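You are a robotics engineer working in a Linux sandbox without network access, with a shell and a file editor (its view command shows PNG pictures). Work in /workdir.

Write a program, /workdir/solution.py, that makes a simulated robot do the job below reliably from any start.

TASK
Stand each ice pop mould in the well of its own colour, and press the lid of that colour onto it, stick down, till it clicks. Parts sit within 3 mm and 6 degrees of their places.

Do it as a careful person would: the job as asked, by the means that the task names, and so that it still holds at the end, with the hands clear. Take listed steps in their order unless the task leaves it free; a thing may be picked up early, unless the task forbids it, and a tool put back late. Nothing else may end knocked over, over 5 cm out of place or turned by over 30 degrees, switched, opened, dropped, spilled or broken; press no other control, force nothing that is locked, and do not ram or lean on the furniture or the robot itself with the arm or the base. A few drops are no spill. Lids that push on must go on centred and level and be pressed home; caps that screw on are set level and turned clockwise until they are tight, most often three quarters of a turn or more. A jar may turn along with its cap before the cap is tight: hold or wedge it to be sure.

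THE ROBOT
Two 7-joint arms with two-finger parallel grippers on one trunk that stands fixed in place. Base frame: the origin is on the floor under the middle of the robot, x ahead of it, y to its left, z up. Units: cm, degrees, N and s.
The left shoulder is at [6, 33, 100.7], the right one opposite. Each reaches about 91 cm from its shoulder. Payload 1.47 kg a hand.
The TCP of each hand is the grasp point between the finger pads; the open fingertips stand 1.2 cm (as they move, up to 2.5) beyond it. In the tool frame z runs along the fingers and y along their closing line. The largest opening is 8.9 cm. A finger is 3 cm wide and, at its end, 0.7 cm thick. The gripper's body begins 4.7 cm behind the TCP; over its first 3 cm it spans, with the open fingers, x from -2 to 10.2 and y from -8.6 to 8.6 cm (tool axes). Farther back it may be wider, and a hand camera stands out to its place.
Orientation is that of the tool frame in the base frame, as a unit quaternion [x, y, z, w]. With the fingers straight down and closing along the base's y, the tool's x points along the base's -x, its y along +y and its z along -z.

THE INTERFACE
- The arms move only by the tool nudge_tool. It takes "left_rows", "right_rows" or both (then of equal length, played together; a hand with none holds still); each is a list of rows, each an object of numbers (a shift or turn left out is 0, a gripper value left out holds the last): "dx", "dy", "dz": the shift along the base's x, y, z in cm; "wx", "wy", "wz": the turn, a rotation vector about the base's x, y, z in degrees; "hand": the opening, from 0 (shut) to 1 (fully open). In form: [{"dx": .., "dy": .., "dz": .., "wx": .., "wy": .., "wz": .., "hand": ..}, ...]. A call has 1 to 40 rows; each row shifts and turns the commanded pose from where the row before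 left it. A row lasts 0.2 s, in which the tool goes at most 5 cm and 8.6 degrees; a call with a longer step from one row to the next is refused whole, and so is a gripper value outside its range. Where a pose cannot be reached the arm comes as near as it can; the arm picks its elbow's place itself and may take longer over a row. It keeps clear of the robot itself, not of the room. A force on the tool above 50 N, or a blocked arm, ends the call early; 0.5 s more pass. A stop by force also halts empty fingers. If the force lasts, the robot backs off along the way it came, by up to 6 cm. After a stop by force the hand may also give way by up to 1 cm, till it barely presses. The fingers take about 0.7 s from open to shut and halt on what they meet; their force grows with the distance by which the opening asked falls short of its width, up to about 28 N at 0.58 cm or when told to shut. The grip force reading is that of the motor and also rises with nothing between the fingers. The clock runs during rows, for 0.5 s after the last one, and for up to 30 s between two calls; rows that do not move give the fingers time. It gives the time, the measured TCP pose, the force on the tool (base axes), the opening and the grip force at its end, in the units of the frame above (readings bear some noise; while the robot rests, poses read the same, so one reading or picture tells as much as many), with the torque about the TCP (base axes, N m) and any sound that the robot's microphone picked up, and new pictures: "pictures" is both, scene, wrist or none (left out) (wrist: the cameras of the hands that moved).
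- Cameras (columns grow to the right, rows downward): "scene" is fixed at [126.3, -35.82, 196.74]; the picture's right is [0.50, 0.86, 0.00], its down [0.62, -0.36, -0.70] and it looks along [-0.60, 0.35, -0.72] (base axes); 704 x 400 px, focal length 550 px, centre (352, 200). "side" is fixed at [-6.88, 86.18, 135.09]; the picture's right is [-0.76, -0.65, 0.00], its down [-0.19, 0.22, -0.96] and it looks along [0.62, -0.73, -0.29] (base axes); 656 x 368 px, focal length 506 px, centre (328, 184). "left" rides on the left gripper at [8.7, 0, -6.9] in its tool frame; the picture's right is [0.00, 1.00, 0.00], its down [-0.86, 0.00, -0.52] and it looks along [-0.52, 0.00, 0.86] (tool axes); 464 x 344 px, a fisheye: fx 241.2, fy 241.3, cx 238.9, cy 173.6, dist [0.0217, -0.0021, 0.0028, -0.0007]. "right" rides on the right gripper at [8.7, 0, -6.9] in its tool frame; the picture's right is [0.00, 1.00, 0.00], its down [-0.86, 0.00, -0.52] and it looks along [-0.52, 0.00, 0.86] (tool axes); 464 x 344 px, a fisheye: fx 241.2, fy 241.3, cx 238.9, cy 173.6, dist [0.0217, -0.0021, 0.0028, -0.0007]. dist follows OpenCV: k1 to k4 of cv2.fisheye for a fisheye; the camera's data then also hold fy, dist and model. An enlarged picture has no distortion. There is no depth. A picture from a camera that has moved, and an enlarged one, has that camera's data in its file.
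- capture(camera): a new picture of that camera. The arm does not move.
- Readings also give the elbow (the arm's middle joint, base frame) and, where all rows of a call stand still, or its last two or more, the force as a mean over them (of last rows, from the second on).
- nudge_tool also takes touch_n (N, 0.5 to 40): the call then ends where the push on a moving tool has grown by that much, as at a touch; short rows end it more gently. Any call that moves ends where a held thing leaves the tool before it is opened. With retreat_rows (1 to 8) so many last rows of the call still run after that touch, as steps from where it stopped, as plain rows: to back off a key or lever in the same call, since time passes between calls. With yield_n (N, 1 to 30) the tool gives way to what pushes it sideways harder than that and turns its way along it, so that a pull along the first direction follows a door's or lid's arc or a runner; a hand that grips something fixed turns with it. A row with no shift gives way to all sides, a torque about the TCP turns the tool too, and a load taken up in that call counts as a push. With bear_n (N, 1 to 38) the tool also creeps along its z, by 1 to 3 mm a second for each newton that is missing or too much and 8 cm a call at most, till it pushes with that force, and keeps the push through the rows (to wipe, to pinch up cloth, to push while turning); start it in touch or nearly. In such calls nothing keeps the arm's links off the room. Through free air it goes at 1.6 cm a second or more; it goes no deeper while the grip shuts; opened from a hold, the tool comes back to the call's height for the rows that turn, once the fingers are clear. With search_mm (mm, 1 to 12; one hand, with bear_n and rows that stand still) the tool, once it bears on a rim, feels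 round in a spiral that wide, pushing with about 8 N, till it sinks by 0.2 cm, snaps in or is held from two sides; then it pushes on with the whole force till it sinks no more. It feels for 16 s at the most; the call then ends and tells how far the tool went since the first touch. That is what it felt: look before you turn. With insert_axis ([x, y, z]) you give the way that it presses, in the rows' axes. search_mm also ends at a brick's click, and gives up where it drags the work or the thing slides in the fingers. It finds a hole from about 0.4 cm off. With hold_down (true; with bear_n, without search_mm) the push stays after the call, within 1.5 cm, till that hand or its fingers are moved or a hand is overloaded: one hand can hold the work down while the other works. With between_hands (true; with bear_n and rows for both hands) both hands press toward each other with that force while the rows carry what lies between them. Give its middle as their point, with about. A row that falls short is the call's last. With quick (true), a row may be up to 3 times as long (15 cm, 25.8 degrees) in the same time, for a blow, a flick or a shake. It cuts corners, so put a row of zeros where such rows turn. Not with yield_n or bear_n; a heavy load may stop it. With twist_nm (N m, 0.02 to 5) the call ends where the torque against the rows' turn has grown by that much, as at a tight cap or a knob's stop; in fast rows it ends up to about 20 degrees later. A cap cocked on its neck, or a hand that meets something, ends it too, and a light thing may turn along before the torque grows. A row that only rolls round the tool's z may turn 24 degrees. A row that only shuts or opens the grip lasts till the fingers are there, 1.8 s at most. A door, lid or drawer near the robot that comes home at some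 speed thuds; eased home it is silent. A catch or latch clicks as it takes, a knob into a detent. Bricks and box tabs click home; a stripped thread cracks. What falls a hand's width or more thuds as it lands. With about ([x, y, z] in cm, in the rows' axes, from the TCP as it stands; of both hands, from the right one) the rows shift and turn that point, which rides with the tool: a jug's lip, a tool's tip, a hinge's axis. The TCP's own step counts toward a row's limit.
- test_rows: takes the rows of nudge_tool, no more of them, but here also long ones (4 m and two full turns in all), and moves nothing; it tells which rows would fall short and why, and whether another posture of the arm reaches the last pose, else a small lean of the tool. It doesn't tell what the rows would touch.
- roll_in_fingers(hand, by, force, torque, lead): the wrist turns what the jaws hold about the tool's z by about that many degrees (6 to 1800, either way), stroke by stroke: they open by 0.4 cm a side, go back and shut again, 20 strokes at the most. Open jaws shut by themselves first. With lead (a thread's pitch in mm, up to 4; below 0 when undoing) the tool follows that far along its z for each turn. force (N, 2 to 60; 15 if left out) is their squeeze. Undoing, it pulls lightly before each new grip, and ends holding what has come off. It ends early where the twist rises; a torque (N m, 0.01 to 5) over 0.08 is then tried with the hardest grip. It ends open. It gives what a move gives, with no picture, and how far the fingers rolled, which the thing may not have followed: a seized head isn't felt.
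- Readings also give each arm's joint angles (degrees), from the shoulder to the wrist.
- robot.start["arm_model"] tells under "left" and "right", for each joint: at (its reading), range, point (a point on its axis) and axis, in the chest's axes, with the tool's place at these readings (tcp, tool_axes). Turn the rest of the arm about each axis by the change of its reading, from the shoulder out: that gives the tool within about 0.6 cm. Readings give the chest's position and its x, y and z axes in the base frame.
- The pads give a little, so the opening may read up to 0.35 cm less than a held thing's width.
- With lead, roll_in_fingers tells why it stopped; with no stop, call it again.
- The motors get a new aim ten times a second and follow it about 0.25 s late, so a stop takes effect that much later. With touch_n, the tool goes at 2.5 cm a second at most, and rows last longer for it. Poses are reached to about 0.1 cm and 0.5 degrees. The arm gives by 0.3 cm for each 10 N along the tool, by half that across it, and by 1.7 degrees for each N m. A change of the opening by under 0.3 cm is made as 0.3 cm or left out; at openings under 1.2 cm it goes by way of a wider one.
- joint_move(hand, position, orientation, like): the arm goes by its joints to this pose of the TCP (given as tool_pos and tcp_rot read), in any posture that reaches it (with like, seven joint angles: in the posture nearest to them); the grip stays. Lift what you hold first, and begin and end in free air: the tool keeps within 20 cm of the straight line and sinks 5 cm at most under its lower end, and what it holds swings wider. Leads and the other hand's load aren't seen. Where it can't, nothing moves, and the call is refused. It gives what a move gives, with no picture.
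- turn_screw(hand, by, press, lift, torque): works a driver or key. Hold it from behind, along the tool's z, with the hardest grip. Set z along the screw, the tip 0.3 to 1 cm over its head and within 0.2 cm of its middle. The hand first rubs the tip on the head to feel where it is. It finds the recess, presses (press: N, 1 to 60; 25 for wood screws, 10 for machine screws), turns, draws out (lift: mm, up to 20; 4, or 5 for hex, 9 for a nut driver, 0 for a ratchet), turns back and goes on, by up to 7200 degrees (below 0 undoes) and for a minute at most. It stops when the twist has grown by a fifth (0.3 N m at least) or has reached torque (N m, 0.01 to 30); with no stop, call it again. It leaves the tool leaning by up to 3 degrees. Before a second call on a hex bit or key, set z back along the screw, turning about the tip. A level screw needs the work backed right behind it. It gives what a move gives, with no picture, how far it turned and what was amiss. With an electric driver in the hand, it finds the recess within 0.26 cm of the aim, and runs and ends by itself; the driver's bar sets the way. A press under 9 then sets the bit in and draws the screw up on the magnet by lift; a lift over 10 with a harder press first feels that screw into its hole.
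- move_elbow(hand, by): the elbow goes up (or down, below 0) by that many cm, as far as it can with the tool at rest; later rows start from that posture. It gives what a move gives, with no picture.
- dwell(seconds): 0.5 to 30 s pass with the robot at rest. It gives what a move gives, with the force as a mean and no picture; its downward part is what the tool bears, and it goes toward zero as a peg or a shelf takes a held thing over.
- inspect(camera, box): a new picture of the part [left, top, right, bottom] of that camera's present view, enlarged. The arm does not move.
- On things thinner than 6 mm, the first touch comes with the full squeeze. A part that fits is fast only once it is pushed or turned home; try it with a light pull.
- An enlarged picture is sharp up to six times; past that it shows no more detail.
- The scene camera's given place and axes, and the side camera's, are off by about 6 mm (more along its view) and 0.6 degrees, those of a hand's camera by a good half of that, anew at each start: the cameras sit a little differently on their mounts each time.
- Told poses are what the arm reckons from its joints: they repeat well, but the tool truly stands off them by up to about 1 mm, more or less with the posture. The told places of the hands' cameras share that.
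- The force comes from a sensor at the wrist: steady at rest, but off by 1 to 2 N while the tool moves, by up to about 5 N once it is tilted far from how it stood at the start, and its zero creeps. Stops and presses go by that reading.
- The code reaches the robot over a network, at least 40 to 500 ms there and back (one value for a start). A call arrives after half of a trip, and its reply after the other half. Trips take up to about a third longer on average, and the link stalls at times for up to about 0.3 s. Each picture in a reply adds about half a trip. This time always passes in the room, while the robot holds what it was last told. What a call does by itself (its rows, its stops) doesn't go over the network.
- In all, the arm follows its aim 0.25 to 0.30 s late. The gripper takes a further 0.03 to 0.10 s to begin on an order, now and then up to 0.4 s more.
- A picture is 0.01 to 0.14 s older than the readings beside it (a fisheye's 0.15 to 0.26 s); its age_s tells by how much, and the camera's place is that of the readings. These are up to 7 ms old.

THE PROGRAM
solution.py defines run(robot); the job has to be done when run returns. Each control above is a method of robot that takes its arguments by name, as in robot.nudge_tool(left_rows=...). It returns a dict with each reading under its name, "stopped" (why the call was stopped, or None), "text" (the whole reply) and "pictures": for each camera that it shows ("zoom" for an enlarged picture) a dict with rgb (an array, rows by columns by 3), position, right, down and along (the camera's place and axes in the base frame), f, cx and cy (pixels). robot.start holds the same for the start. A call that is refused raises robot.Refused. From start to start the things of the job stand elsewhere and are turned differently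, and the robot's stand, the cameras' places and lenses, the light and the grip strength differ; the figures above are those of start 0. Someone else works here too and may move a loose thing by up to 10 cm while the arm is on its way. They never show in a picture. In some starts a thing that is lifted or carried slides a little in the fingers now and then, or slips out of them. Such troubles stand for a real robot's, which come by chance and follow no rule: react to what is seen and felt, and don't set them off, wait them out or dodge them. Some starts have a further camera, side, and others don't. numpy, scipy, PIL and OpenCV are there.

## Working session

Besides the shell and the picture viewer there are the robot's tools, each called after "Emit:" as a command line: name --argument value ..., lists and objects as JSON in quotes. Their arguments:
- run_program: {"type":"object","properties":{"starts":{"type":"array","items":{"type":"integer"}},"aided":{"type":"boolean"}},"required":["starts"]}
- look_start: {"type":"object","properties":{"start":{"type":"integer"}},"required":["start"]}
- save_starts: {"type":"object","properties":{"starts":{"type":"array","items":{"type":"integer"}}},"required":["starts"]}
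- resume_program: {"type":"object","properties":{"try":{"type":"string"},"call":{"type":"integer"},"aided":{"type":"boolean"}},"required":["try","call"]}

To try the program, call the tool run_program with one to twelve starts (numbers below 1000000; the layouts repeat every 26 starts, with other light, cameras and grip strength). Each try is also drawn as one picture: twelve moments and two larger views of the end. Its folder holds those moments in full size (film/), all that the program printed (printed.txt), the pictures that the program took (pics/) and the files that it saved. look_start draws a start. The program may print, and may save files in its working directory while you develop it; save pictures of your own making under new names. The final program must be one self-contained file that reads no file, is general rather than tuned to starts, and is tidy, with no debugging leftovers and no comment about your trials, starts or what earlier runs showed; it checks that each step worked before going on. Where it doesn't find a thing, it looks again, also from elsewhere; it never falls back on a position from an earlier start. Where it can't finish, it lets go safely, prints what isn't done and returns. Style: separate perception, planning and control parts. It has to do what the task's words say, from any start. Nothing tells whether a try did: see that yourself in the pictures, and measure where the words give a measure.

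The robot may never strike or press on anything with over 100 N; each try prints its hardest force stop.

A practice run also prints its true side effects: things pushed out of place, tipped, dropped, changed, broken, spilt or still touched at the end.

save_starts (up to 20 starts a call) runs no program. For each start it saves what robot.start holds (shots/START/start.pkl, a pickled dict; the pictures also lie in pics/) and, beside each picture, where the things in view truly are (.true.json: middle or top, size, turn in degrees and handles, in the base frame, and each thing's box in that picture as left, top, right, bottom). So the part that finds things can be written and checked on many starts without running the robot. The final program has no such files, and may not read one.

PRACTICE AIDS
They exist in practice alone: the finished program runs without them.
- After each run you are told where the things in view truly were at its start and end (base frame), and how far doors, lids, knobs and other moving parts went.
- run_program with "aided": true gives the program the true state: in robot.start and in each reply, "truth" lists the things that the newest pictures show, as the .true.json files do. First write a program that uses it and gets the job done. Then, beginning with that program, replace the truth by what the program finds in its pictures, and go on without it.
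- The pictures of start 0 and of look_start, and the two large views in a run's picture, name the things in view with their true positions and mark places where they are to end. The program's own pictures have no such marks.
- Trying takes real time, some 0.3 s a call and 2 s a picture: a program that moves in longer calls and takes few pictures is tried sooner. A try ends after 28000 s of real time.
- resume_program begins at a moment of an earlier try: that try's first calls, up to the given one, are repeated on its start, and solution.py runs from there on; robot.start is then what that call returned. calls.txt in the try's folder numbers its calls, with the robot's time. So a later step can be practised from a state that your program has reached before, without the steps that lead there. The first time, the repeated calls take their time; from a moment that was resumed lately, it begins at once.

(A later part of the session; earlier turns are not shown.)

Emit:
run_program --starts '[0,1,2,3,4,5,10,11,12,13,14,15]'

```text
start 0: the program ran to its end; ended at 745 s after 349 calls; force stops 0; side effects: none; picture: runs/018_start0/film.png
truly, at the start (base frame, cm): 
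truly, at the end (base frame, cm): ice pop stand middle [52.8, 6.3, 92.1], turned -94.0 degrees; ice pop mould middle [53.3, 15.1, 95.2], turned 86.0 degrees; ice pop mould middle [53.1, 10.7, 95.2], turned 86.0 degrees; ice pop mould middle [52.7, 6.3, 95.2], turned 86.0 degrees; ice pop mould middle [52.5, 1.9, 95.2], turned 86.0 degrees; ice pop mould middle [52.2, -2.4, 95.2], turned 86.0 degrees; ice pop lid middle [53.3, 15.1, 98.1], turned -93.0 degrees; ice pop lid middle [53.1, 10.7, 98.1], turned 87.0 degrees; ice pop lid middle [52.7, 6.4, 98.1], turned 86.0 degrees; ice pop lid middle [52.5, 1.9, 98.1], turned 86.0 degrees; ice pop lid middle [52.2, -2.4, 98.1], turned 87.0 degrees; peppercorn cup middle [73.5, -53.0, 91.5], turned -180.0 degrees
) p98 [ 0.15  0.21 -0.    0.08 -0.18 -0.54] 0.89 n1 cpu 0.1
 675.0 c310     measure_load ('lid', 'red') p99 [-0.18 -0.02  0.35 -0.12  0.04 -0.28] 0.61 n7 cpu 0.5
 677.9 c312     measure_load ('lid', 'red') p100 [ 0.14  0.   -0.3   0.04  0.07 -0.01] 0.61 n7 cpu 0.6
 680.7 c314     measure_load ('lid', 'red') p101 [-0.08  0.01  0.18  0.1  -0.09 -0.3 ] 0.62 n7 cpu 0.6
 686.1 c315    feel left 0.00 off [ 0.04  0.01 -0.02  0.42  0.14 -0.09]
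 688.1 c316      probe left [ 0.06  0.02 -0.18] c [ 1.51 -1.01] F [-0.3  0.3  3.4] open 2.13
 689.5 c317      press [ 53.89  15.19 103.12 179.65  -6.65  -0.72] F [-0.7  0.3 12.7] open 2.13
 690.9 c318      press [ 53.92  15.18 103.09 179.65  -6.65  -0.72] F [-0.1  0.8 22.9] open 2.13
 692.3 c319      press [ 53.95  15.23 103.05 179.65  -6.65  -0.18] F [ 0.7  0.6 31.6] open 2.16
 693.8 c320      press [ 54.01  15.22 102.99 179.53  -6.65  -0.72] F [-0.3  0.5 39.8] open 2.16
 695.6 c321      press [ 53.96  15.21 103.08 179.4   -7.    -0.72] F [-0.4  0.   0. ] open 2.13
Setback: the red lid didn't click.
 712.8 c332 parts: missing [] seated [('lid', 'blue'), ('lid', 'green'), ('lid', 'pink'), ('lid', 'yellow'), ('mould', 'blue'), ('mould', 'green'), ('mould', 'pink'), ('mould', 'red'), ('mould', 'yellow')] cpu 0.0
 712.8 c332 PLAN ('lid', 'red') Visit  0.77 [ 53.84  14.94 103.16] [ 1.   -0.06 -0.  ] [-0. -0. -1.] [ 53.84  14.94 114.85] [21. 10.  0. 75.  0. 96. 17.] cpu 1.5
 719.5 c335     measure_load ('lid', 'red') p108 [ 0.42 -0.02 -0.7  -0.58 -2.18  0.46] 0.75 n1 cpu 0.1
 719.5 c336     measure_seated ('mould', 'red') p109 [ 0.12  0.18 -0.01 -0.03 -0.53  0.11] 0.95 n1 cpu 0.1
 723.9 c338     measure_load ('lid', 'red') p110 [-0.01 -0.01  0.02 -0.04  0.12 -0.15] 0.70 n7 cpu 0.6
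 729.1 c339    feel left 0.00 off [ 0.03  0.01 -0.04  0.02  0.06 -0.06]
 731.2 c340      probe left [ 0.06 -0.01 -0.08] c [0.36 0.52] F [-0.3 -0.1  3.8] open 2.13
 732.7 c341      press [  53.51   15.1   102.49 -179.47    3.95   -3.41] F [-0.8  0.  13.1] open 2.13
 734.1 c342      press [  53.5    15.14  102.45 -179.12    3.94   -3.4 ] F [ 0.2  0.6 21.7] open 2.13
 735.5 c343   ! nudge_tool ['heard: snap'] None
 735.5 c343      press [  53.52   15.1   102.35 -179.82    4.14   -2.7 ] F [-1.1  0.3 33. ] open 2.13
 737.1 c344      press [  53.51   15.1   102.4  -179.82    4.14   -2.52] F [-0.7 -0.1  0.8] open 2.13
 740.6 c347     measure_seated ('lid', 'red') p111 [ 0.14  0.18 -0.01 -0.16 -0.1   0.07] 0.76 n1 cpu 0.1
All done.
 744.7 c348 cpu 98.444619557

start 1: the program ran to its end; ended at 814 s after 328 calls; force stops 0; side effects: none; picture: runs/018_start1/film.png
truly, at the start (base frame, cm): 
truly, at the end (base frame, cm): ice pop stand middle [46.6, -11.7, 92.1], turned 111.0 degrees; ice pop mould middle [49.7, -19.9, 95.2], turned 111.0 degrees; ice pop mould middle [48.2, -15.9, 95.2], turned -69.0 degrees; ice pop mould middle [46.9, 9.4, 92.1], turned 0.0 degrees; ice pop mould middle [45.0, -7.6, 95.2], turned -70.0 degrees; ice pop mould middle [43.5, -3.5, 95.2], turned -69.0 degrees; ice pop lid middle [49.7, -19.9, 98.1], turned -70.0 degrees; ice pop lid middle [48.2, -15.9, 98.1], turned 111.0 degrees; ice pop lid middle [62.7, -36.7, 94.9], turned -111.0 degrees; ice pop lid middle [45.0, -7.6, 98.1], turned -69.0 degrees; ice pop lid middle [43.5, -3.5, 98.1], turned -69.0 degrees; walnut middle [70.1, -36.4, 91.2], turned 116.0 degrees; walnut middle [70.0, -32.5, 91.4], turned 125.0 degrees
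d', 'red') Fetch  2.02 right 0.44 [ 61.74 -20.74  98.62] [ 0.98  0.21 -0.  ] [-0. -0. -1.] [ 61.74 -20.74 113.64] [12. 25.  0. 56. -0. 99.  0.] cpu 2.7
 654.5 c271     measure_loose ('lid', 'red') p91 [ 0.17 -0.   -0.02 -0.04  0.1   4.15] 0.66 n7 cpu 0.4
 662.5 c273    feel left 0.00 off [ 0.04  0.02 -0.07  0.03  0.01 -0.06]
 664.3 c274    grip 0.45 of 0.44 [ 0.2  0.2 -0.1]
 666.9 c275 PLAN ('lid', 'red') Handover  1.77 3.79 [-0.   -0.47  0.88] [ 54.61  -7.09 115.68] [-0.38  0.82 -0.42] [  4.  23.   0.  76.  61. 105.  28.] cpu 1.3
 674.7 c278     measure_load ('lid', 'red') p92 [ 0.04  0.05 -0.11 -0.43  0.66 -0.78] 0.74 n1 cpu 0.1
 680.4 c280    feel left 0.00 off [ 0.08 -0.01 -0.07 -0.    0.03  0.04]
 682.0 c281    grip 3.60 of 3.79 [-6.6  2.6  4.7]
 688.4 c284 PLAN ('lid', 'red') Visit  0.43 [ 49.48 -19.95 102.9 ] [ 0.3  -0.83  0.47] [ 0.16 -0.44 -0.88] [ 45.67 -15.31 114.6 ] [ 47.  10.   0.  86.  12.  59. -27.] cpu 1.2
 688.4 c284    via 1
 695.2 c288     measure_load ('lid', 'red') p94 [-0.15  0.05  0.13 -0.03  0.35  0.62] 0.58 n7 cpu 0.7
 695.2 c289     measure_seated ('mould', 'red') p95 [-0.15  0.2  -0.01  0.01 -0.06 -0.95] 0.75 n1 cpu 0.0
 701.0 c291     measure_load ('lid', 'red') p96 [-0.35 -0.03  0.19  0.1   2.94 -0.83] 0.60 n8 cpu 0.8
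 704.1 c293     measure_load ('lid', 'red') p97 [ 0.01  0.   -0.01 -0.01 -0.01  0.02] 0.61 n7 cpu 0.6
 709.9 c294    feel left 0.00 off [-0.   -0.05 -0.08  0.01 -0.12  0.03]
 712.2 c295      probe left [-0.04  0.02 -0.11] c [0.8  0.47] F [-0.1  1.   4.6] open 3.76
 713.7 c296      press [ 49.84 -20.36 103.38 133.07 -94.96  28.75] F [-0.6  1.4 14.9] open 3.76
 715.4 c297   ! nudge_tool ['heard: snap'] None
 715.4 c297      press [ 49.8  -20.26 102.82 133.01 -94.58  28.91] F [-0.2  0.4 20.5] open 3.76
 716.8 c298      press [ 49.79 -20.22 102.85 132.92 -94.51  28.89] F [-0.4  0.2  4. ] open 3.76
 721.0 c301     measure_seated ('lid', 'red') p98 [-0.17  0.08  0.02  0.25 -0.19 -0.56] 0.61 n5 cpu 0.4
 721.0 c301 PLAN [('mould', 'green')] NoneType  None cpu 11.3
 785.2 c326 parts: missing [] seated [('lid', 'blue'), ('lid', 'pink'), ('lid', 'red'), ('lid', 'yellow'), ('mould', 'blue'), ('mould', 'pink'), ('mould', 'red'), ('mould', 'yellow')] cpu 7.3
       ('mould', 'green') [46.82 13.62 92.03] axis [-0.   -1.    0.03] yaw 90
       ('lid', 'green') [ 62.85 -36.65  89.99] axis [0. 0. 1.] yaw 158
 785.2 c326 PLAN [('mould', 'green')] NoneType  None cpu 11.6
Not done: green mould, green lid
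 813.5 c327 cpu 171.837347151

start 2: the program ran to its end; ended at 567 s after 297 calls; force stops 0; side effects: none; picture: runs/018_start2/film.png
truly, at the start (base frame, cm): 
truly, at the end (base frame, cm): ice pop stand middle [64.0, 3.9, 92.1], turned 31.0 degrees; ice pop mould middle [56.4, -0.6, 95.2], turned -149.0 degrees; ice pop mould middle [60.2, 1.6, 95.2], turned -149.0 degrees; ice pop mould middle [64.0, 3.8, 95.2], turned 31.0 degrees; ice pop mould middle [67.7, 6.1, 95.2], turned -148.0 degrees; ice pop mould middle [71.6, 8.5, 95.2], turned -149.0 degrees; ice pop lid middle [56.4, -0.6, 98.1], turned 31.0 degrees; ice pop lid middle [60.2, 1.6, 98.1], turned 31.0 degrees; ice pop lid middle [64.0, 3.8, 98.1], turned 32.0 degrees; ice pop lid middle [67.7, 6.1, 98.1], turned 32.0 degrees; ice pop lid middle [71.6, 8.5, 98.1], turned 31.0 degrees
5 103.02 149.9  -84.67  18.22] F [ 0.9 -0.2 12.2] open 2.16
 486.6 c253   ! nudge_tool ['heard: snap'] None
 486.6 c253      press [ 60.21   1.44 102.89 149.91 -84.85  18.39] F [ 0.1  0.5 21.7] open 2.16
 487.8 c254      press [ 60.2    1.47 102.92 149.9  -84.84  18.56] F [0.7 0.1 0.4] open 2.16
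 491.4 c257     measure_seated ('lid', 'yellow') p81 [-0.12  0.05  0.03 -0.06  0.2   0.71] 0.73 n1 cpu 0.1
 491.4 c257 PLAN ('lid', 'red') Fetch  1.34 right 0.44 [64.88 -9.98 98.65] [ 0.95 -0.16  0.26] [ 0.26 -0.04 -0.97] [ 64.88  -9.98 113.68] [24. 25.  0. 60. -8. 83. 34.] cpu 3.3
 499.9 c261     measure_loose ('lid', 'red') p83 [ 0.11  0.04  0.02  0.01  0.03 -5.59] 0.68 n7 cpu 0.6
 506.9 c263    feel left 0.00 off [ 0.07 -0.01 -0.08  0.02  0.13 -0.06]
 508.2 c264    grip 0.43 of 0.44 [ 0.3 -0.6  2.3]
 510.3 c265 PLAN ('lid', 'red') Handover  1.15 2.18 [-0.26  0.    0.97] [ 58.    -8.63 112.07] [-0.    0.97 -0.26] [  2.  11.   0. 104.  77.  82.  67.] cpu 1.7
 510.3 c265    via 1
 518.9 c269     measure_load ('lid', 'red') p84 [-0.37 -0.17  0.02  0.38  1.36  0.02] 0.72 n1 cpu 0.1
 523.8 c271    feel left 0.00 off [ 0.04  0.05  0.01 -0.03  0.17  0.09]
 524.9 c272    grip 1.99 of 2.18 [-2.5  1.5 -0.9]
 530.0 c275 PLAN ('lid', 'red') Visit  0.60 [ 56.37  -0.67 102.82] [ 0.48 -0.84  0.26] [ 0.13 -0.22 -0.97] [ 51.38   2.66 114.52] [ 31.   4.   0.  87.   7.  76. -30.] cpu 1.4
 530.0 c275 REFUSED joint_move it found no way there; nothing moved
 543.1 c279     measure_load ('lid', 'red') p86 [-0.1   0.12  0.14  0.11  1.46  0.57] 0.54 n7 cpu 0.4
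 543.1 c280     measure_seated ('mould', 'red') p87 [-0.23 -0.02  0.03 -0.08  0.08 -0.  ] 0.77 n1 cpu 0.0
 546.8 c282     measure_load ('lid', 'red') p88 [ 0.02  0.02 -0.01  0.43 -0.16  0.2 ] 0.53 n7 cpu 0.5
 551.6 c283    feel left 0.00 off [-0.04 -0.06  0.02 -0.07  0.3   0.08]
 553.3 c284      probe left [ 0.04 -0.01  0.39] c [ 1.58 -0.76] F [-1.2  0.4 10. ] open 2.16
 556.4 c286      probe left [ 0.15 -0.14 -0.15] c [-0.97  1.5 ] F [-0.1  0.1  3.6] open 2.16
 557.6 c287      press [ 56.47  -0.78 102.99 149.54 -85.25  17.33] F [-0.2 -0.1 13.7] open 2.16
 558.7 c288   ! nudge_tool ['heard: snap'] None
 558.7 c288      press [ 56.48  -0.77 102.88 149.9  -85.28  17.54] F [-0.2  0.6 21.3] open 2.16
 559.8 c289      press [ 56.41  -0.73 102.9  149.67 -85.15  17.86] F [ 0.5 -0.5  1.7] open 2.16
 563.4 c292     measure_seated ('lid', 'red') p89 [-0.13  0.05 -0.01  0.13  0.24  0.51] 0.63 n5 cpu 0.3
All done.
 567.2 c293 cpu 72.175243428

start 3: the program ran to its end; ended at 576 s after 323 calls; force stops 0; side effects: none; picture: runs/018_start3/film.png
truly, at the start (base frame, cm): 
truly, at the end (base frame, cm): ice pop stand middle [55.8, 7.2, 92.1], turned -99.0 degrees; ice pop mould middle [57.2, 15.9, 95.2], turned -99.0 degrees; ice pop mould middle [56.5, 11.6, 95.2], turned -99.0 degrees; ice pop mould middle [55.8, 7.2, 95.2], turned 81.0 degrees; ice pop mould middle [55.1, 2.9, 95.2], turned -99.0 degrees; ice pop mould middle [54.4, -1.5, 95.2], turned 80.0 degrees; ice pop lid middle [57.2, 15.9, 98.1], turned 82.0 degrees; ice pop lid middle [56.5, 11.6, 98.1], turned -99.0 degrees; ice pop lid middle [55.8, 7.2, 98.1], turned 81.0 degrees; ice pop lid middle [55.1, 2.9, 98.1], turned -100.0 degrees; ice pop lid middle [54.4, -1.5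, 98.1], turned 81.0 degrees
, 'red') p92 [ 0.04 -0.04 -0.04 -0.05 -0.02  3.95] 0.64 n7 cpu 0.6
 492.1 c277    feel left 0.00 off [-0.04 -0.02 -0.07  0.08  0.14  0.16]
 493.1 c278    grip 0.43 of 0.44 [ 0.4 -0.2 -0.4]
 494.9 c279   ! nudge_tool [] stopped in row 6 (right hand): the held thing left the tool; the commanded pose is now the measured one
Setback: the red lid slipped out of the right hand.
 513.8 c291 parts: missing [] seated [('lid', 'blue'), ('lid', 'green'), ('lid', 'pink'), ('lid', 'yellow'), ('mould', 'blue'), ('mould', 'green'), ('mould', 'pink'), ('mould', 'red'), ('mould', 'yellow')] cpu 1.2
       ('lid', 'red') [64.44 -9.21 89.95] axis [0. 0. 1.] yaw 22
 513.8 c291 PLAN ('lid', 'red') Fetch  1.49 right 0.44 [64.44 -9.21 98.58] [0.9  0.36 0.26] [ 0.24  0.1  -0.97] [ 58.88 -11.47 113.56] [22.  7.  0. 85. -0. 73.  1.] cpu 2.5
 522.7 c294     measure_loose ('lid', 'red') p99 [-0.02 -0.07 -0.    0.02 -0.01  3.77] 0.59 n7 cpu 0.4
 530.0 c296    feel left 0.00 off [ 0.    0.04 -0.06 -0.09  0.03 -0.13]
 531.3 c297    grip 0.43 of 0.44 [ 0.2 -0.1 -0.3]
 533.9 c298 PLAN ('lid', 'red') Handover  0.95 2.18 [0. 0. 1.] [ 58.    -7.82 108.31] [0.18 0.95 0.24] [  2.  16.   0. 121. 109.  92.   1.] cpu 1.4
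 533.9 c298    via 1
 541.8 c302     measure_load ('lid', 'red') p100 [ 0.05 -0.11 -0.01  0.1   0.27  0.12] 0.70 n1 cpu 0.1
 546.2 c304    feel left 0.00 off [-0.02 -0.03 -0.03  0.07  0.12 -0.25]
 547.5 c305    grip 1.94 of 2.18 [-0.2  0.3  0.1]
 552.8 c308 PLAN ('lid', 'red') Visit  0.55 [ 57.21  15.88 102.41] [ 0.99 -0.17 -0.  ] [-0.  0. -1.] [ 51.52  17.78 114.1 ] [19.  3.  0. 85.  0. 92.  9.] cpu 1.2
 552.8 c308    via 1
 557.2 c312     measure_load ('lid', 'red') p102 [-0.21  0.09  0.3  -0.32  0.18  0.93] 0.58 n7 cpu 0.4
 557.2 c313     measure_seated ('mould', 'red') p103 [ 0.14 -0.11  0.04 -0.06  0.07  0.98] 0.91 n1 cpu 0.0
 560.5 c315     measure_load ('lid', 'red') p104 [-0.06  0.    0.14  0.16  0.07  1.27] 0.60 n7 cpu 0.4
 565.0 c316    feel left 0.00 off [-0.01 -0.08 -0.03 -0.18  0.03 -0.09]
 566.7 c317      probe left [-0.16  0.06  0.16] c [-2.61 -0.35] F [-1.5 -0.8  8.6] open 2.12
 567.7 c318   ! nudge_tool ['heard: snap'] None
 567.7 c318      press [  57.39   15.73  102.46 -179.05   11.66    0.9 ] F [0.5 0.4 5.5] open 2.12
 568.6 c319      press [  57.31   15.78  102.49 -179.05   11.66    0.54] F [ 1.7 -0.5  0.2] open 2.12
 572.4 c322     measure_seated ('lid', 'red') p105 [ 0.06 -0.09  0.06  0.11 -0.12  1.95] 0.67 n5 cpu 0.3
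All done.
 575.8 c323 cpu 96.091338225

start 4: the program ran to its end; ended at 510 s after 284 calls; force stops 0; side effects: none; picture: runs/018_start4/film.png
truly, at the start (base frame, cm): 
truly, at the end (base frame, cm): ice pop stand middle [52.3, 1.1, 92.1], turned -106.0 degrees; ice pop mould middle [54.7, 9.6, 95.2], turned -106.0 degrees; ice pop mould middle [53.5, 5.4, 95.2], turned -107.0 degrees; ice pop mould middle [52.3, 1.2, 95.2], turned -106.0 degrees; ice pop mould middle [51.0, -3.1, 95.2], turned 74.0 degrees; ice pop mould middle [49.8, -7.3, 95.2], turned 74.0 degrees; ice pop lid middle [54.7, 9.6, 98.1], turned 73.0 degrees; ice pop lid middle [53.5, 5.4, 98.1], turned 73.0 degrees; ice pop lid middle [52.3, 1.2, 98.1], turned 74.0 degrees; ice pop lid middle [51.0, -3.1, 98.1], turned 74.0 degrees; ice pop lid middle [49.8, -7.3, 98.1], turned 74.0 degrees
en 2.11
 440.6 c244      press [  53.6     5.41  102.48 -177.83   25.51    0.72] F [-0.1 -0.9 23.3] open 2.11
 441.8 c245   ! nudge_tool ['heard: snap'] None
 441.8 c245      press [ 53.58   5.46 102.41 178.15 -25.73  -0.54] F [ 0.1 -1.6 31.4] open 2.11
 443.1 c246      press [  53.57    5.44  102.45 -177.84   26.25    0.54] F [ 0.7 -1.4  1.7] open 2.11
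 446.6 c249     measure_seated ('lid', 'yellow') p81 [-0.05  0.1  -0.04  0.09  0.1  -0.71] 0.80 n1 cpu 0.1
 446.6 c249 PLAN ('lid', 'red') Fetch  1.15 right 0.44 [ 63.88 -17.52  98.66] [0.84 0.47 0.26] [ 0.23  0.13 -0.97] [ 63.88 -17.52 110.66] [ 13.  13.   0.  83.   4.  70. -17.] cpu 2.8
 453.6 c253     measure_loose ('lid', 'red') p83 [ 0.02 -0.09  0.   -0.04  0.04  2.48] 0.60 n7 cpu 0.5
 459.7 c255    feel left 0.00 off [ 0.02 -0.01 -0.03  0.1   0.64 -0.02]
 460.8 c256    grip 0.45 of 0.44 [ 0.  -0.1  0.2]
 462.7 c257 PLAN ('lid', 'red') Handover  1.05 2.18 [0. 0. 1.] [ 58.    -7.82 108.38] [-0.    0.98  0.17] [ -0.  21.   0. 110.  97.  97.  49.] cpu 1.9
 462.7 c257    via 1
 471.0 c261     measure_load ('lid', 'red') p84 [-0.01 -0.09 -0.15  0.19  1.62  0.03] 0.51 n7 cpu 0.8
 476.4 c263    feel left 0.00 off [ 0.06 -0.02 -0.06  0.09 -0.1   0.11]
 477.7 c264    grip 1.98 of 2.18 [-0.2 -1.9  2.2]
 483.0 c267 PLAN ('lid', 'red') Visit  0.55 [ 54.76   9.57 102.49] [ 0.96 -0.28 -0.  ] [-0.  0. -1.] [ 49.35  12.17 114.17] [26.  3.  0. 85. -0. 92. 10.] cpu 1.7
 483.0 c267    via 1
 488.2 c271     measure_load ('lid', 'red') p86 [-0.1   0.02  0.18  0.27  0.44 -0.12] 0.58 n7 cpu 0.5
 488.2 c272     measure_seated ('mould', 'red') p87 [-0.03  0.11 -0.03  0.03 -0.18 -0.12] 0.88 n1 cpu 0.0
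 491.9 c274     measure_load ('lid', 'red') p88 [-0.01  0.01  0.01  0.14  0.09 -0.22] 0.65 n7 cpu 0.6
 496.6 c275    feel left 0.00 off [-0.01 -0.01  0.01 -0.16  0.27  0.26]
 498.4 c276      probe left [-0.04  0.03 -0.15] c [ 0.19 -0.93] F [-0.7 -0.5  4.2] open 2.11
 499.5 c277      press [ 54.77   9.67 102.65 177.9  -25.88  -0.18] F [ 0.8 -1.3 13.3] open 2.11
 500.6 c278      press [ 54.77   9.61 102.61 177.9  -25.88   0.18] F [ 0.7 -1.3 21.9] open 2.11
 501.7 c279   ! nudge_tool ['heard: snap'] None
 501.7 c279      press [ 54.84   9.6  102.5  178.01 -25.89  -0.72] F [ 0.1 -1.1 31.6] open 2.11
 503.0 c280      press [ 54.84   9.63 102.55 177.9  -25.88  -0.9 ] F [ 0.3 -1.7  1.8] open 2.11
 506.6 c283     measure_seated ('lid', 'red') p89 [-0.03  0.1  -0.05 -0.08  0.19 -0.45] 0.63 n5 cpu 0.4
All done.
 510.2 c284 cpu 79.444680382

start 5: the program ran to its end; ended at 627 s after 353 calls; force stops 0; side effects: none; picture: runs/018_start5/film.png
truly, at the start (base frame, cm): 
truly, at the end (base frame, cm): ice pop stand middle [59.0, -16.5, 92.1], turned -180.0 degrees; ice pop mould middle [67.8, -16.5, 95.2], turned -180.0 degrees; ice pop mould middle [63.3, -16.5, 95.2], turned 180.0 degrees; ice pop mould middle [59.0, -16.5, 95.2], turned 180.0 degrees; ice pop mould middle [54.6, -16.5, 95.2], turned -180.0 degrees; ice pop mould middle [50.2, -16.4, 95.2], turned -180.0 degrees; ice pop lid middle [67.8, -16.5, 98.1], turned 1.0 degrees; ice pop lid middle [63.3, -16.5, 98.1], turned 0.0 degrees; ice pop lid middle [59.0, -16.5, 98.1], turned 180.0 degrees; ice pop lid middle [54.6, -16.5, 98.1], turned 0.0 degrees; ice pop lid middle [50.2, -16.4, 98.1], turned 1.0 degrees
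red') p100 [ 0.05 -0.01 -0.05  0.41  0.05 -0.01] 0.90 n1 cpu 0.0
 572.3 c318     measure_load ('lid', 'red') p101 [-0.42  0.02  0.6   0.09 -0.03  0.05] 0.56 n8 cpu 0.8
 574.7 c320     measure_load ('lid', 'red') p102 [-0.09  0.03  0.11  0.13  0.17  0.18] 0.55 n7 cpu 0.7
 579.5 c321    feel left 0.00 off [ 0.02 -0.01  0.02  0.38 -0.08 -0.37]
 581.1 c322      probe right [ 0.06  0.1  -0.37] c [-2.43  1.13] F [0.3 0.5 2.2] open 3.77
 582.4 c323      press [ 68.05 -16.55 103.5  177.69   0.9   24.03] F [ 0.  -0.2 13.1] open 3.77
 583.7 c324      press [ 68.26 -16.6  103.28 177.76   0.54  24.39] F [ 4.2  0.4 19.2] open 3.77
 585.0 c325      press [ 68.36 -16.6  103.19 177.48   0.54  24.74] F [ 4.1  0.4 31.6] open 3.77
 586.7 c326   ! nudge_tool [] stopped in row 2 (right hand): the arm was blocked; the commanded pose is now the measured one
 586.7 c326      press [ 68.6  -16.62 103.15 177.96   0.72  24.6 ] F [0.3 0.9 2.3] open 3.77
 587.6 c327      press [ 68.58 -16.63 103.15 177.96   0.54  24.6 ] F [0.3 0.5 3.1] open 3.77
Setback: the red lid didn't click.
 599.0 c336 parts: missing [] seated [('lid', 'blue'), ('lid', 'green'), ('lid', 'pink'), ('lid', 'yellow'), ('mould', 'blue'), ('mould', 'green'), ('mould', 'pink'), ('mould', 'red'), ('mould', 'yellow')] cpu 0.0
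 599.0 c336 PLAN ('lid', 'red') Visit  0.41 [ 68.16 -16.49 103.8 ] [0.96 0.01 0.27] [ 0.27 -0.01 -0.96] [ 62.36 -18.03 115.47] [17. 11.  0. 77. -5. 77. 17.] cpu 0.7
 603.3 c339     measure_load ('lid', 'red') p108 [  0.7    0.    -0.77   0.14 -10.67   0.08] 0.62 n7 cpu 0.8
 603.3 c340     measure_seated ('mould', 'red') p109 [ 0.07 -0.14  0.   -0.04 -0.03 -0.28] 0.86 n1 cpu 0.0
 607.2 c342     measure_load ('lid', 'red') p110 [ 0.04  0.01 -0.03 -0.04  0.33 -0.14] 0.78 n1 cpu 0.1
 612.2 c343    feel left 0.00 off [ 0.01 -0.12 -0.02 -0.09 -0.23 -0.19]
 614.0 c344      probe right [-0.05  0.07  0.32] c [-0.95  1.35] F [-1.5 -0.4  9.2] open 3.77
 617.2 c346      probe right [-0.02  0.25 -0.24] c [-0.72 -2.98] F [0.  0.2 2.9] open 3.77
 618.5 c347      press [ 67.49 -16.56 102.7  174.85   1.08  40.75] F [ 0.2  0.1 12.4] open 3.77
 619.7 c348   ! nudge_tool ['heard: snap'] None
 619.7 c348      press [ 67.48 -16.57 102.6  174.92   1.26  40.95] F [-0.3  0.2 22.4] open 3.77
 621.0 c349      press [ 67.45 -16.58 102.68 174.86   1.8   41.69] F [1.4 0.  1.3] open 3.77
 624.4 c352     measure_seated ('lid', 'red') p111 [ 0.08 -0.06 -0.    0.5   0.02  0.47] 0.70 n5 cpu 0.4
All done.
 627.1 c353 cpu 99.078372528

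start 10: the program ran to its end; ended at 898 s after 410 calls; force stops 0; side effects: none; picture: runs/018_start10/film.png
truly, at the start (base frame, cm): 
truly, at the end (base frame, cm): ice pop stand middle [58.0, -1.9, 92.1], turned 31.0 degrees; ice pop mould middle [50.4, -6.5, 95.2], turned 31.0 degrees; ice pop mould middle [54.2, -4.2, 95.2], turned -150.0 degrees; ice pop mould middle [57.9, -1.9, 95.2], turned -149.0 degrees; ice pop mould middle [61.7, 0.3, 95.2], turned -149.0 degrees; ice pop mould middle [65.5, 2.5, 95.2], turned 31.0 degrees; ice pop lid middle [50.4, -6.5, 98.1], turned 30.0 degrees; ice pop lid middle [54.2, -4.2, 98.1], turned 30.0 degrees; ice pop lid middle [57.9, -1.9, 98.1], turned 30.0 degrees; ice pop lid middle [61.7, 0.3, 98.1], turned 30.0 degrees; ice pop lid middle [65.5, 2.5, 98.1], turned 31.0 degrees
2  4. ] open 2.15
 811.7 c369      press [ 54.37  -4.32 102.82 149.59 -86.1   18.44] F [-0.4 -0.2 13.7] open 2.15
 813.2 c370   ! nudge_tool ['heard: snap'] None
 813.2 c370      press [ 54.36  -4.29 102.68 149.26 -85.91  18.74] F [-1.6  0.5 23.9] open 2.15
 814.9 c371      press [ 54.39  -4.24 102.74 149.08 -85.81  18.55] F [-0.3 -0.2  1.9] open 2.15
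 818.8 c374     measure_seated ('lid', 'yellow') p136 [-0.1  -0.1   0.06  0.06  0.17 -0.31] 0.67 n5 cpu 0.5
 818.8 c374 PLAN ('lid', 'red') Fetch  1.31 right 0.44 [ 66.52 -14.88  98.63] [ 0.95 -0.16  0.26] [ 0.26 -0.04 -0.97] [ 66.52 -14.88 113.58] [19. 24.  0. 62. -7. 81. 29.] cpu 3.2
 828.6 c378     measure_loose ('lid', 'red') p138 [-0.13 -0.1   0.05 -0.04  0.01 -0.9 ] 0.65 n7 cpu 0.6
 836.6 c380    feel left 0.00 off [ 0.03 -0.01 -0.05 -0.11 -0.   -0.01]
 837.9 c381    grip 0.43 of 0.44 [0.6 0.3 0.1]
 840.3 c382 PLAN ('lid', 'red') Handover  1.13 2.18 [0. 0. 1.] [ 56.92  -8.63 111.97] [-0.    0.97 -0.26] [  2.   9.   0. 106.  77.  82.  66.] cpu 1.6
 840.3 c382    via 1
 849.9 c386     measure_load ('lid', 'red') p139 [-0.09 -0.06 -0.12  0.14 -0.29 -0.03] 0.58 n7 cpu 0.7
 856.1 c388    feel left 0.00 off [ 0.07 -0.06  0.03  0.05 -0.17  0.01]
 857.7 c389    grip 1.95 of 2.18 [-0.9  1.8  1.4]
 863.3 c392 PLAN ('lid', 'red') Visit  0.69 [ 50.49  -6.51 102.41] [ 0.51 -0.86 -0.  ] [ 0.  0. -1.] [ 46.    -2.52 114.12] [ 42.  15.   0.  69.  -0.  96. -18.] cpu 1.7
 863.3 c392    via 1
 869.6 c396     measure_load ('lid', 'red') p141 [-0.   -0.01  0.08  0.08 -0.54 -0.5 ] 0.53 n7 cpu 0.5
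 869.6 c397     measure_seated ('mould', 'red') p142 [-0.08 -0.08  0.04  0.08  0.04  0.07] 0.90 n1 cpu 0.0
 874.5 c399     measure_load ('lid', 'red') p143 [ 0.    0.   -0.01 -0.01  0.11 -0.24] 0.57 n7 cpu 0.6
 879.8 c400    feel left 0.00 off [-0.03  0.   -0.08 -0.05 -0.17  0.08]
 881.8 c401      probe left [0.04 0.06 0.41] c [ 1.88 -0.71] F [-1.5  1.8 10.5] open 2.11
 885.4 c403      probe left [ 0.1  -0.11 -0.14] c [-0.01 -0.52] F [-0.3  0.6  4.2] open 2.11
 886.7 c404      press [ 50.41  -6.5  102.54 156.08 -89.65   0.9 ] F [ 0.3  0.1 12.7] open 2.11
 888.1 c405   ! nudge_tool ['heard: snap'] None
 888.1 c405      press [ 50.43  -6.47 102.4  155.98 -89.6    0.9 ] F [ 0.3  0.1 24.1] open 2.11
 889.5 c406      press [ 50.39  -6.43 102.45 156.   -89.32   1.26] F [-0.2  0.1  2.6] open 2.11
 893.9 c409     measure_seated ('lid', 'red') p144 [-0.08 -0.05  0.01  0.13  0.13  0.11] 0.60 n5 cpu 0.4
All done.
 897.7 c410 cpu 156.799346665

start 11: the program ran to its end; ended at 541 s after 295 calls; force stops 0; side effects: none; picture: runs/018_start11/film.png
truly, at the start (base frame, cm): 
truly, at the end (base frame, cm): ice pop stand middle [64.3, -14.1, 92.1], turned -134.0 degrees; ice pop mould middle [70.3, -7.7, 95.2], turned -134.0 degrees; ice pop mould middle [67.3, -10.9, 95.2], turned -134.0 degrees; ice pop mould middle [64.2, -14.1, 95.2], turned 47.0 degrees; ice pop mould middle [61.3, -17.2, 95.2], turned 46.0 degrees; ice pop mould middle [58.2, -20.5, 95.2], turned 46.0 degrees; ice pop lid middle [70.3, -7.7, 98.1], turned -134.0 degrees; ice pop lid middle [67.3, -10.9, 98.1], turned 46.0 degrees; ice pop lid middle [64.3, -14.1, 98.1], turned 47.0 degrees; ice pop lid middle [61.3, -17.2, 98.1], turned 47.0 degrees; ice pop lid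 middle [58.2, -20.5, 98.1], turned 47.0 degrees
[ 67.48 -11.26 102.93 154.18 -62.05  37.43] F [-0.2  2.   3.2] open 2.16
 467.8 c256     measure_seated ('lid', 'yellow') p81 [-0.03  0.03  0.04 -0.07  0.07 -0.1 ] 0.78 n1 cpu 0.1
 467.8 c256 PLAN ('lid', 'red') Fetch  2.52 right 0.44 [ 70.4  -30.88  98.65] [ 0.97 -0.03  0.26] [ 0.26 -0.01 -0.97] [ 70.4  -30.88 113.61] [ 2. 25.  0. 60. -1. 80.  4.] cpu 1.3
 473.3 c260     measure_loose ('lid', 'red') p83 [-0.06 -0.03 -0.02 -0.07  0.03  3.58] 0.61 n7 cpu 0.6
 479.6 c262    feel left 0.00 off [-0.07  0.06 -0.01 -0.19  0.03  0.01]
 480.8 c263    grip 0.43 of 0.44 [-0.3 -0.1  1. ]
 482.7 c264 PLAN ('lid', 'red') Handover  2.30 2.18 [0.64 0.   0.77] [ 61.31  -7.09 115.66] [-0.14  0.9  -0.41] [  4.  23.   0.  78.  65.  90. -18.] cpu 0.8
 482.7 c264    via 1
 486.5 c266 REFUSED joint_move it found no way there; nothing moved
 499.7 c268    POSTURE left [-20.7 -12.2  -1.4  88.3   0.   99.8   0. ] [-13.3  42.6  21.3  85.   85.8 104.3 131.6] [array([ -3.53,  55.39,   0.  ,  30.  ,  43.41, 131.36, 117.75])]
 499.7 c269     measure_load ('lid', 'red') p84 [-0.11  0.05 -0.2  -0.51  0.48  0.24] 0.86 n1 cpu 0.1
 504.0 c271    feel left 0.00 off [ 0.07 -0.05 -0.01  0.02  0.32 -0.33]
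 505.3 c272    grip 2.02 of 2.18 [-0.1 -0.2 -0.3]
 509.8 c275 PLAN ('lid', 'red') Visit  1.14 [ 70.34  -7.98 102.87] [ 0.55 -0.53  0.64] [ 0.46 -0.44 -0.77] [ 65.28  -4.76 114.55] [ 31.  18.   0.  82.  13.  42. -20.] cpu 0.6
 509.8 c275    via 1
 512.5 c276 REFUSED joint_move it found no way there; nothing moved
 520.5 c279     measure_load ('lid', 'red') p86 [-0.05  0.06 -0.   -0.15  0.43 -0.01] 0.53 n7 cpu 0.5
 520.5 c280     measure_seated ('mould', 'red') p87 [-0.01 -0.03  0.01 -0.05  0.08 -0.08] 0.79 n1 cpu 0.1
 523.9 c282     measure_load ('lid', 'red') p88 [-0.    0.    0.   -0.05 -0.07 -0.12] 0.49 n7 cpu 0.5
 528.4 c283    feel left 0.00 off [ 0.02 -0.05  0.05 -0.01 -0.11  0.06]
 530.3 c284      probe left [-0.06  0.02 -0.17] c [ 1.32 -0.54] F [ 0.8 -0.7  3.9] open 2.16
 531.5 c285      press [ 70.37  -8.   102.87 146.06 -58.32  52.31] F [-1.2  1.7 13.3] open 2.16
 532.8 c286   ! nudge_tool ['heard: snap'] None
 532.8 c286      press [ 70.39  -8.09 102.77 145.69 -58.74  52.57] F [-0.1  1.6 22.2] open 2.16
 534.0 c287      press [ 70.37  -8.07 102.82 145.59 -58.77  52.76] F [-0.6  2.2  2.8] open 2.16
 537.2 c290     measure_seated ('lid', 'red') p89 [-0.04 -0.01  0.02 -0.1   0.08 -0.11] 0.49 n6 cpu 0.4
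Setback: the red lid isn't seen in its place.
All done.
 541.0 c291 cpu 68.681928597

start 12: the program ran to its end; ended at 636 s after 326 calls; force stops 0; side effects: none; picture: runs/018_start12/film.png
truly, at the start (base frame, cm): 
truly, at the end (base frame, cm): ice pop stand middle [62.0, -9.1, 92.1], turned -178.0 degrees; ice pop mould middle [70.9, -8.8, 95.2], turned 2.0 degrees; ice pop mould middle [66.5, -9.0, 95.2], turned -178.0 degrees; ice pop mould middle [62.0, -9.0, 95.2], turned 2.0 degrees; ice pop mould middle [57.7, -9.4, 95.2], turned 2.0 degrees; ice pop mould middle [53.3, -9.4, 95.2], turned -178.0 degrees; ice pop lid middle [70.9, -8.8, 98.1], turned 2.0 degrees; ice pop lid middle [66.5, -9.0, 98.1], turned 2.0 degrees; ice pop lid middle [62.0, -9.0, 98.1], turned -178.0 degrees; ice pop lid middle [57.7, -9.4, 98.1], turned -178.0 degrees; ice pop lid middle [53.3, -9.4, 98.1], turned 2.0 degrees
rip 0.46 of 0.44 [ 0.5  1.1 -0.7]
 546.0 c282 PLAN ('lid', 'red') Visit relay 0.03 [55.77 -0.86 98.62] [0.48 0.84 0.26] [ 0.13  0.22 -0.97] [ 55.77  -0.86 113.63] [ 30.  14.   0.  76.   8.  77. -31.] cpu 3.7
 550.9 c285     measure_load ('lid', 'red') p92 [ 0.13  0.14 -0.06  0.22 -0.46  0.22] 0.53 n8 cpu 0.6
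 554.6 c287     measure_load ('lid', 'red') p93 [ 0.    0.03  0.01  0.31 -0.07  0.1 ] 0.52 n7 cpu 0.5
 559.1 c288    feel left 0.39 off [ 0.01  0.06  0.38 -0.18 -0.04  0.11]
 562.2 c290 PLAN ('lid', 'red') Fetch  2.34 left 0.44 [55.78 -0.79 98.71] [-0.5  -0.87  0.  ] [ 0. -0. -1.] [ 50.81   2.58 113.64] [ 34.  16.   0.  69.   0.  95. -86.] cpu 3.1
 570.6 c294     measure_loose ('lid', 'red') p95 [-0.19  0.06 -0.09  0.36  0.17  0.23] 0.72 n1 cpu 0.1
 576.6 c296    feel left 0.00 off [-0.06  0.03 -0.07 -0.31  0.32  0.23]
 577.9 c297    grip 0.46 of 0.44 [ 0.2 -0.1  0.7]
 580.4 c298 PLAN ('lid', 'red') Handover  1.96 3.79 [-0.   -0.47  0.88] [ 61.65   7.82 111.99] [-0.42 -0.91  0.  ] [ -0.  46.   0.  62.  82. 114.  26.] cpu 0.6
 580.4 c298 REFUSED joint_move it found no way there; nothing moved
 597.4 c302     measure_load ('lid', 'red') p96 [ 0.04 -0.13  0.06  0.08 -0.47 -0.8 ] 0.68 n7 cpu 0.6
 602.5 c304    feel left 0.00 off [-0.03  0.02 -0.04 -0.04  0.45  0.06]
 604.1 c305    grip 3.61 of 3.79 [ 2.6 -0.5 -0.7]
 609.3 c308 PLAN ('lid', 'red') Visit  0.40 [ 70.74  -8.94 102.84] [0.88 0.03 0.47] [ 0.47  0.02 -0.88] [ 65.11 -11.03 114.57] [ 24.  11.   0.  84. -12.  59.  26.] cpu 0.6
 609.3 c308    via 1
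 614.4 c312     measure_load ('lid', 'red') p98 [-0.11  0.15  0.17 -0.35 -0.46 -0.16] 0.68 n7 cpu 0.8
 614.4 c313     measure_seated ('mould', 'red') p99 [-0.02  0.12  0.03  0.09  0.05 -0.55] 0.89 n1 cpu 0.0
 618.5 c315     measure_load ('lid', 'red') p100 [ 0.05  0.03 -0.05  0.06  0.63  0.11] 0.66 n7 cpu 0.7
 623.4 c316    feel left 0.00 off [ 0.03 -0.    0.01  0.14  0.24 -0.07]
 625.3 c317      probe right [ 0.08  0.04 -0.21] c [1.52 0.28] F [-0.3  0.3  3.6] open 3.76
 626.6 c318      press [  70.84   -8.8   103.01 -173.9    -1.62  -44.15] F [ 0.5  0.7 11.4] open 3.76
 627.9 c319   ! nudge_tool ['heard: snap'] None
 627.9 c319      press [  70.83   -8.78  102.87 -173.81   -1.97  -44.48] F [ 1.1  1.1 20.4] open 3.76
 629.2 c320      press [  70.76   -8.82  102.94 -173.71   -2.15  -44.86] F [0.7 1.4 0.1] open 3.76
 632.8 c323     measure_seated ('lid', 'red') p101 [ 0.07  0.14  0.04  0.02  0.09 -0.18] 0.62 n5 cpu 0.4
All done.
 635.6 c324 cpu 99.345027643

start 13: the program ran to its end; ended at 526 s after 295 calls; force stops 0; side effects: none; picture: runs/018_start13/film.png
truly, at the start (base frame, cm): 
truly, at the end (base frame, cm): ice pop stand middle [64.1, -1.1, 92.1], turned 36.0 degrees; ice pop mould middle [57.0, -6.3, 95.2], turned -144.0 degrees; ice pop mould middle [60.5, -3.8, 95.2], turned -143.0 degrees; ice pop mould middle [64.1, -1.2, 95.2], turned 36.0 degrees; ice pop mould middle [67.7, 1.5, 95.2], turned -144.0 degrees; ice pop mould middle [71.2, 4.1, 95.2], turned -144.0 degrees; ice pop lid middle [57.0, -6.3, 98.1], turned 36.0 degrees; ice pop lid middle [60.5, -3.8, 98.1], turned 37.0 degrees; ice pop lid middle [64.1, -1.1, 98.1], turned 36.0 degrees; ice pop lid middle [67.7, 1.5, 98.1], turned 37.0 degrees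; ice pop lid middle [71.2, 4.1, 98.1], turned 36.0 degrees
 18.75] F [-0.4  0.3 13.1] open 2.16
 451.1 c255   ! nudge_tool ['heard: snap'] None
 451.1 c255      press [ 60.63  -3.84 102.62 153.84 -77.87  18.95] F [-1.3  1.4 22.1] open 2.16
 452.4 c256      press [ 60.64  -3.82 102.66 153.86 -77.8   19.1 ] F [-0.1  0.2  1.8] open 2.16
 455.7 c259     measure_seated ('lid', 'yellow') p84 [-0.03 -0.03  0.03 -0.01  0.03  0.58] 0.67 n5 cpu 0.4
 455.7 c259 PLAN ('lid', 'red') Fetch  1.26 right 0.44 [ 63.5  -17.38  98.58] [0.96 0.11 0.26] [ 0.26  0.03 -0.97] [ 63.5  -17.38 113.58] [16. 13.  0. 78. -3. 75. 10.] cpu 3.2
 465.1 c263     measure_loose ('lid', 'red') p86 [-0.1  -0.07  0.05 -0.08 -0.   -1.41] 0.68 n7 cpu 0.6
 472.4 c265    feel left 0.00 off [-0.01  0.02 -0.11 -0.32 -0.08 -0.26]
 473.7 c266    grip 0.44 of 0.44 [ 0.2  0.3 -0.3]
 475.6 c267 PLAN ('lid', 'red') Handover  1.11 2.18 [0.26 0.   0.97] [ 58.    -8.63 111.97] [ 0.18  0.97 -0.18] [  3.   4.   0. 115.  87.  73.  17.] cpu 1.8
 475.6 c267    via 1
 484.4 c271     measure_load ('lid', 'red') p87 [ 0.06 -0.04 -0.15 -0.16  0.52  0.82] 0.61 n7 cpu 0.6
 489.4 c273    feel left 0.00 off [-0.04 -0.07  0.03 -0.12  0.23 -0.19]
 490.5 c274    grip 1.96 of 2.18 [-0.3 -0.1  0.7]
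 495.6 c277 PLAN ('lid', 'red') Visit  0.60 [ 57.02  -6.51 102.73] [ 0.57 -0.78  0.26] [ 0.15 -0.21 -0.97] [ 52.28  -2.83 114.42] [ 36.  11.   0.  78.   5.  76. -18.] cpu 1.8
 500.4 c280     measure_load ('lid', 'red') p89 [-0.03  0.05 -0.03  0.11  0.82 -0.27] 0.50 n8 cpu 0.7
 500.4 c281     measure_seated ('mould', 'red') p90 [ 0.07 -0.05  0.01 -0.03 -0.02 -0.02] 0.83 n1 cpu 0.0
 504.0 c283     measure_load ('lid', 'red') p91 [-0.03  0.01  0.02  0.05 -0.4   0.16] 0.46 n8 cpu 0.8
 508.8 c284    feel left 0.00 off [-0.01 -0.03  0.09  0.   -0.13 -0.15]
 510.6 c285      probe left [-0.04  0.02  0.36] c [-2.17  1.19] F [-1.1  0.6 10.4] open 2.16
 513.7 c287      probe left [-0.12  0.13 -0.18] c [1.67 0.32] F [ 0.7 -0.4  2.8] open 2.16
 515.0 c288      press [ 56.95  -6.46 102.71 154.25 -77.82  18.98] F [-0.5  0.2 13.5] open 2.16
 516.0 c289      press [ 56.91  -6.49 102.68 154.07 -77.9   19.13] F [ 0.1 -0.3 23.2] open 2.16
 517.1 c290   ! nudge_tool ['heard: snap'] None
 517.1 c290      press [ 56.92  -6.45 102.57 154.25 -78.    19.32] F [-0.2  0.2 31.4] open 2.16
 518.6 c291      press [ 56.93  -6.43 102.62 154.17 -77.95  19.14] F [0.  0.3 1.7] open 2.16
 522.0 c294     measure_seated ('lid', 'red') p92 [ 0.03 -0.04  0.03 -0.04  0.11  0.22] 0.70 n1 cpu 0.1
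All done.
 525.6 c295 cpu 72.684344722

start 14: the program ran to its end; ended at 488 s after 286 calls; force stops 0; side effects: none; picture: runs/018_start14/film.png
truly, at the start (base frame, cm): 
truly, at the end (base frame, cm): ice pop stand middle [47.9, -12.2, 92.1], turned -98.0 degrees; ice pop mould middle [49.0, -3.5, 95.2], turned 82.0 degrees; ice pop mould middle [48.5, -7.8, 95.2], turned -98.0 degrees; ice pop mould middle [47.8, -12.2, 95.2], turned -97.0 degrees; ice pop mould middle [47.2, -16.6, 95.2], turned -97.0 degrees; ice pop mould middle [46.7, -20.9, 95.2], turned 82.0 degrees; ice pop lid middle [49.0, -3.5, 98.1], turned 82.0 degrees; ice pop lid middle [48.5, -7.8, 98.1], turned 82.0 degrees; ice pop lid middle [47.8, -12.2, 98.1], turned -98.0 degrees; ice pop lid middle [47.2, -16.6, 98.1], turned 83.0 degrees; ice pop lid middle [46.7, -20.9, 98.1], turned -97.0 degrees; walnut middle [70.1, -36.4, 91.2], turned 116.0 degrees; walnut middle [70.0, -32.5, 91.4], turned 125.0 degrees
0 [-0.01 -0.   -0.01  0.01  0.05 -0.  ] 0.68 n7 cpu 0.6
 419.1 c246    feel left 0.00 off [ 0.    0.07  0.05  0.01 -0.11  0.04]
 420.6 c247   ! nudge_tool ['heard: snap'] None
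 420.6 c247      probe left [ 0.03 -0.09 -0.24] c [ 0.01 -2.08] F [ 0.2 -0.6  3.4] open 2.13
 421.6 c248      press [ 48.44  -7.81 102.43 179.59 -12.06  -0.9 ] F [-0.1 -0.9 13. ] open 2.13
 422.6 c249      press [  48.43   -7.82  102.46 -179.48   12.05    0.72] F [-0.3 -0.1  1. ] open 2.13
 426.0 c252     measure_seated ('lid', 'yellow') p81 [ 0.01  0.03  0.    0.17 -0.17 -0.02] 0.72 n1 cpu 0.1
 426.0 c252 PLAN ('lid', 'red') Fetch  0.94 right 0.44 [ 58.88 -23.42  98.57] [ 0.86  0.51 -0.  ] [-0. -0. -1.] [ 58.88 -23.42 113.63] [ 10.  15.   0.  70.  -0.  95. -20.] cpu 3.4
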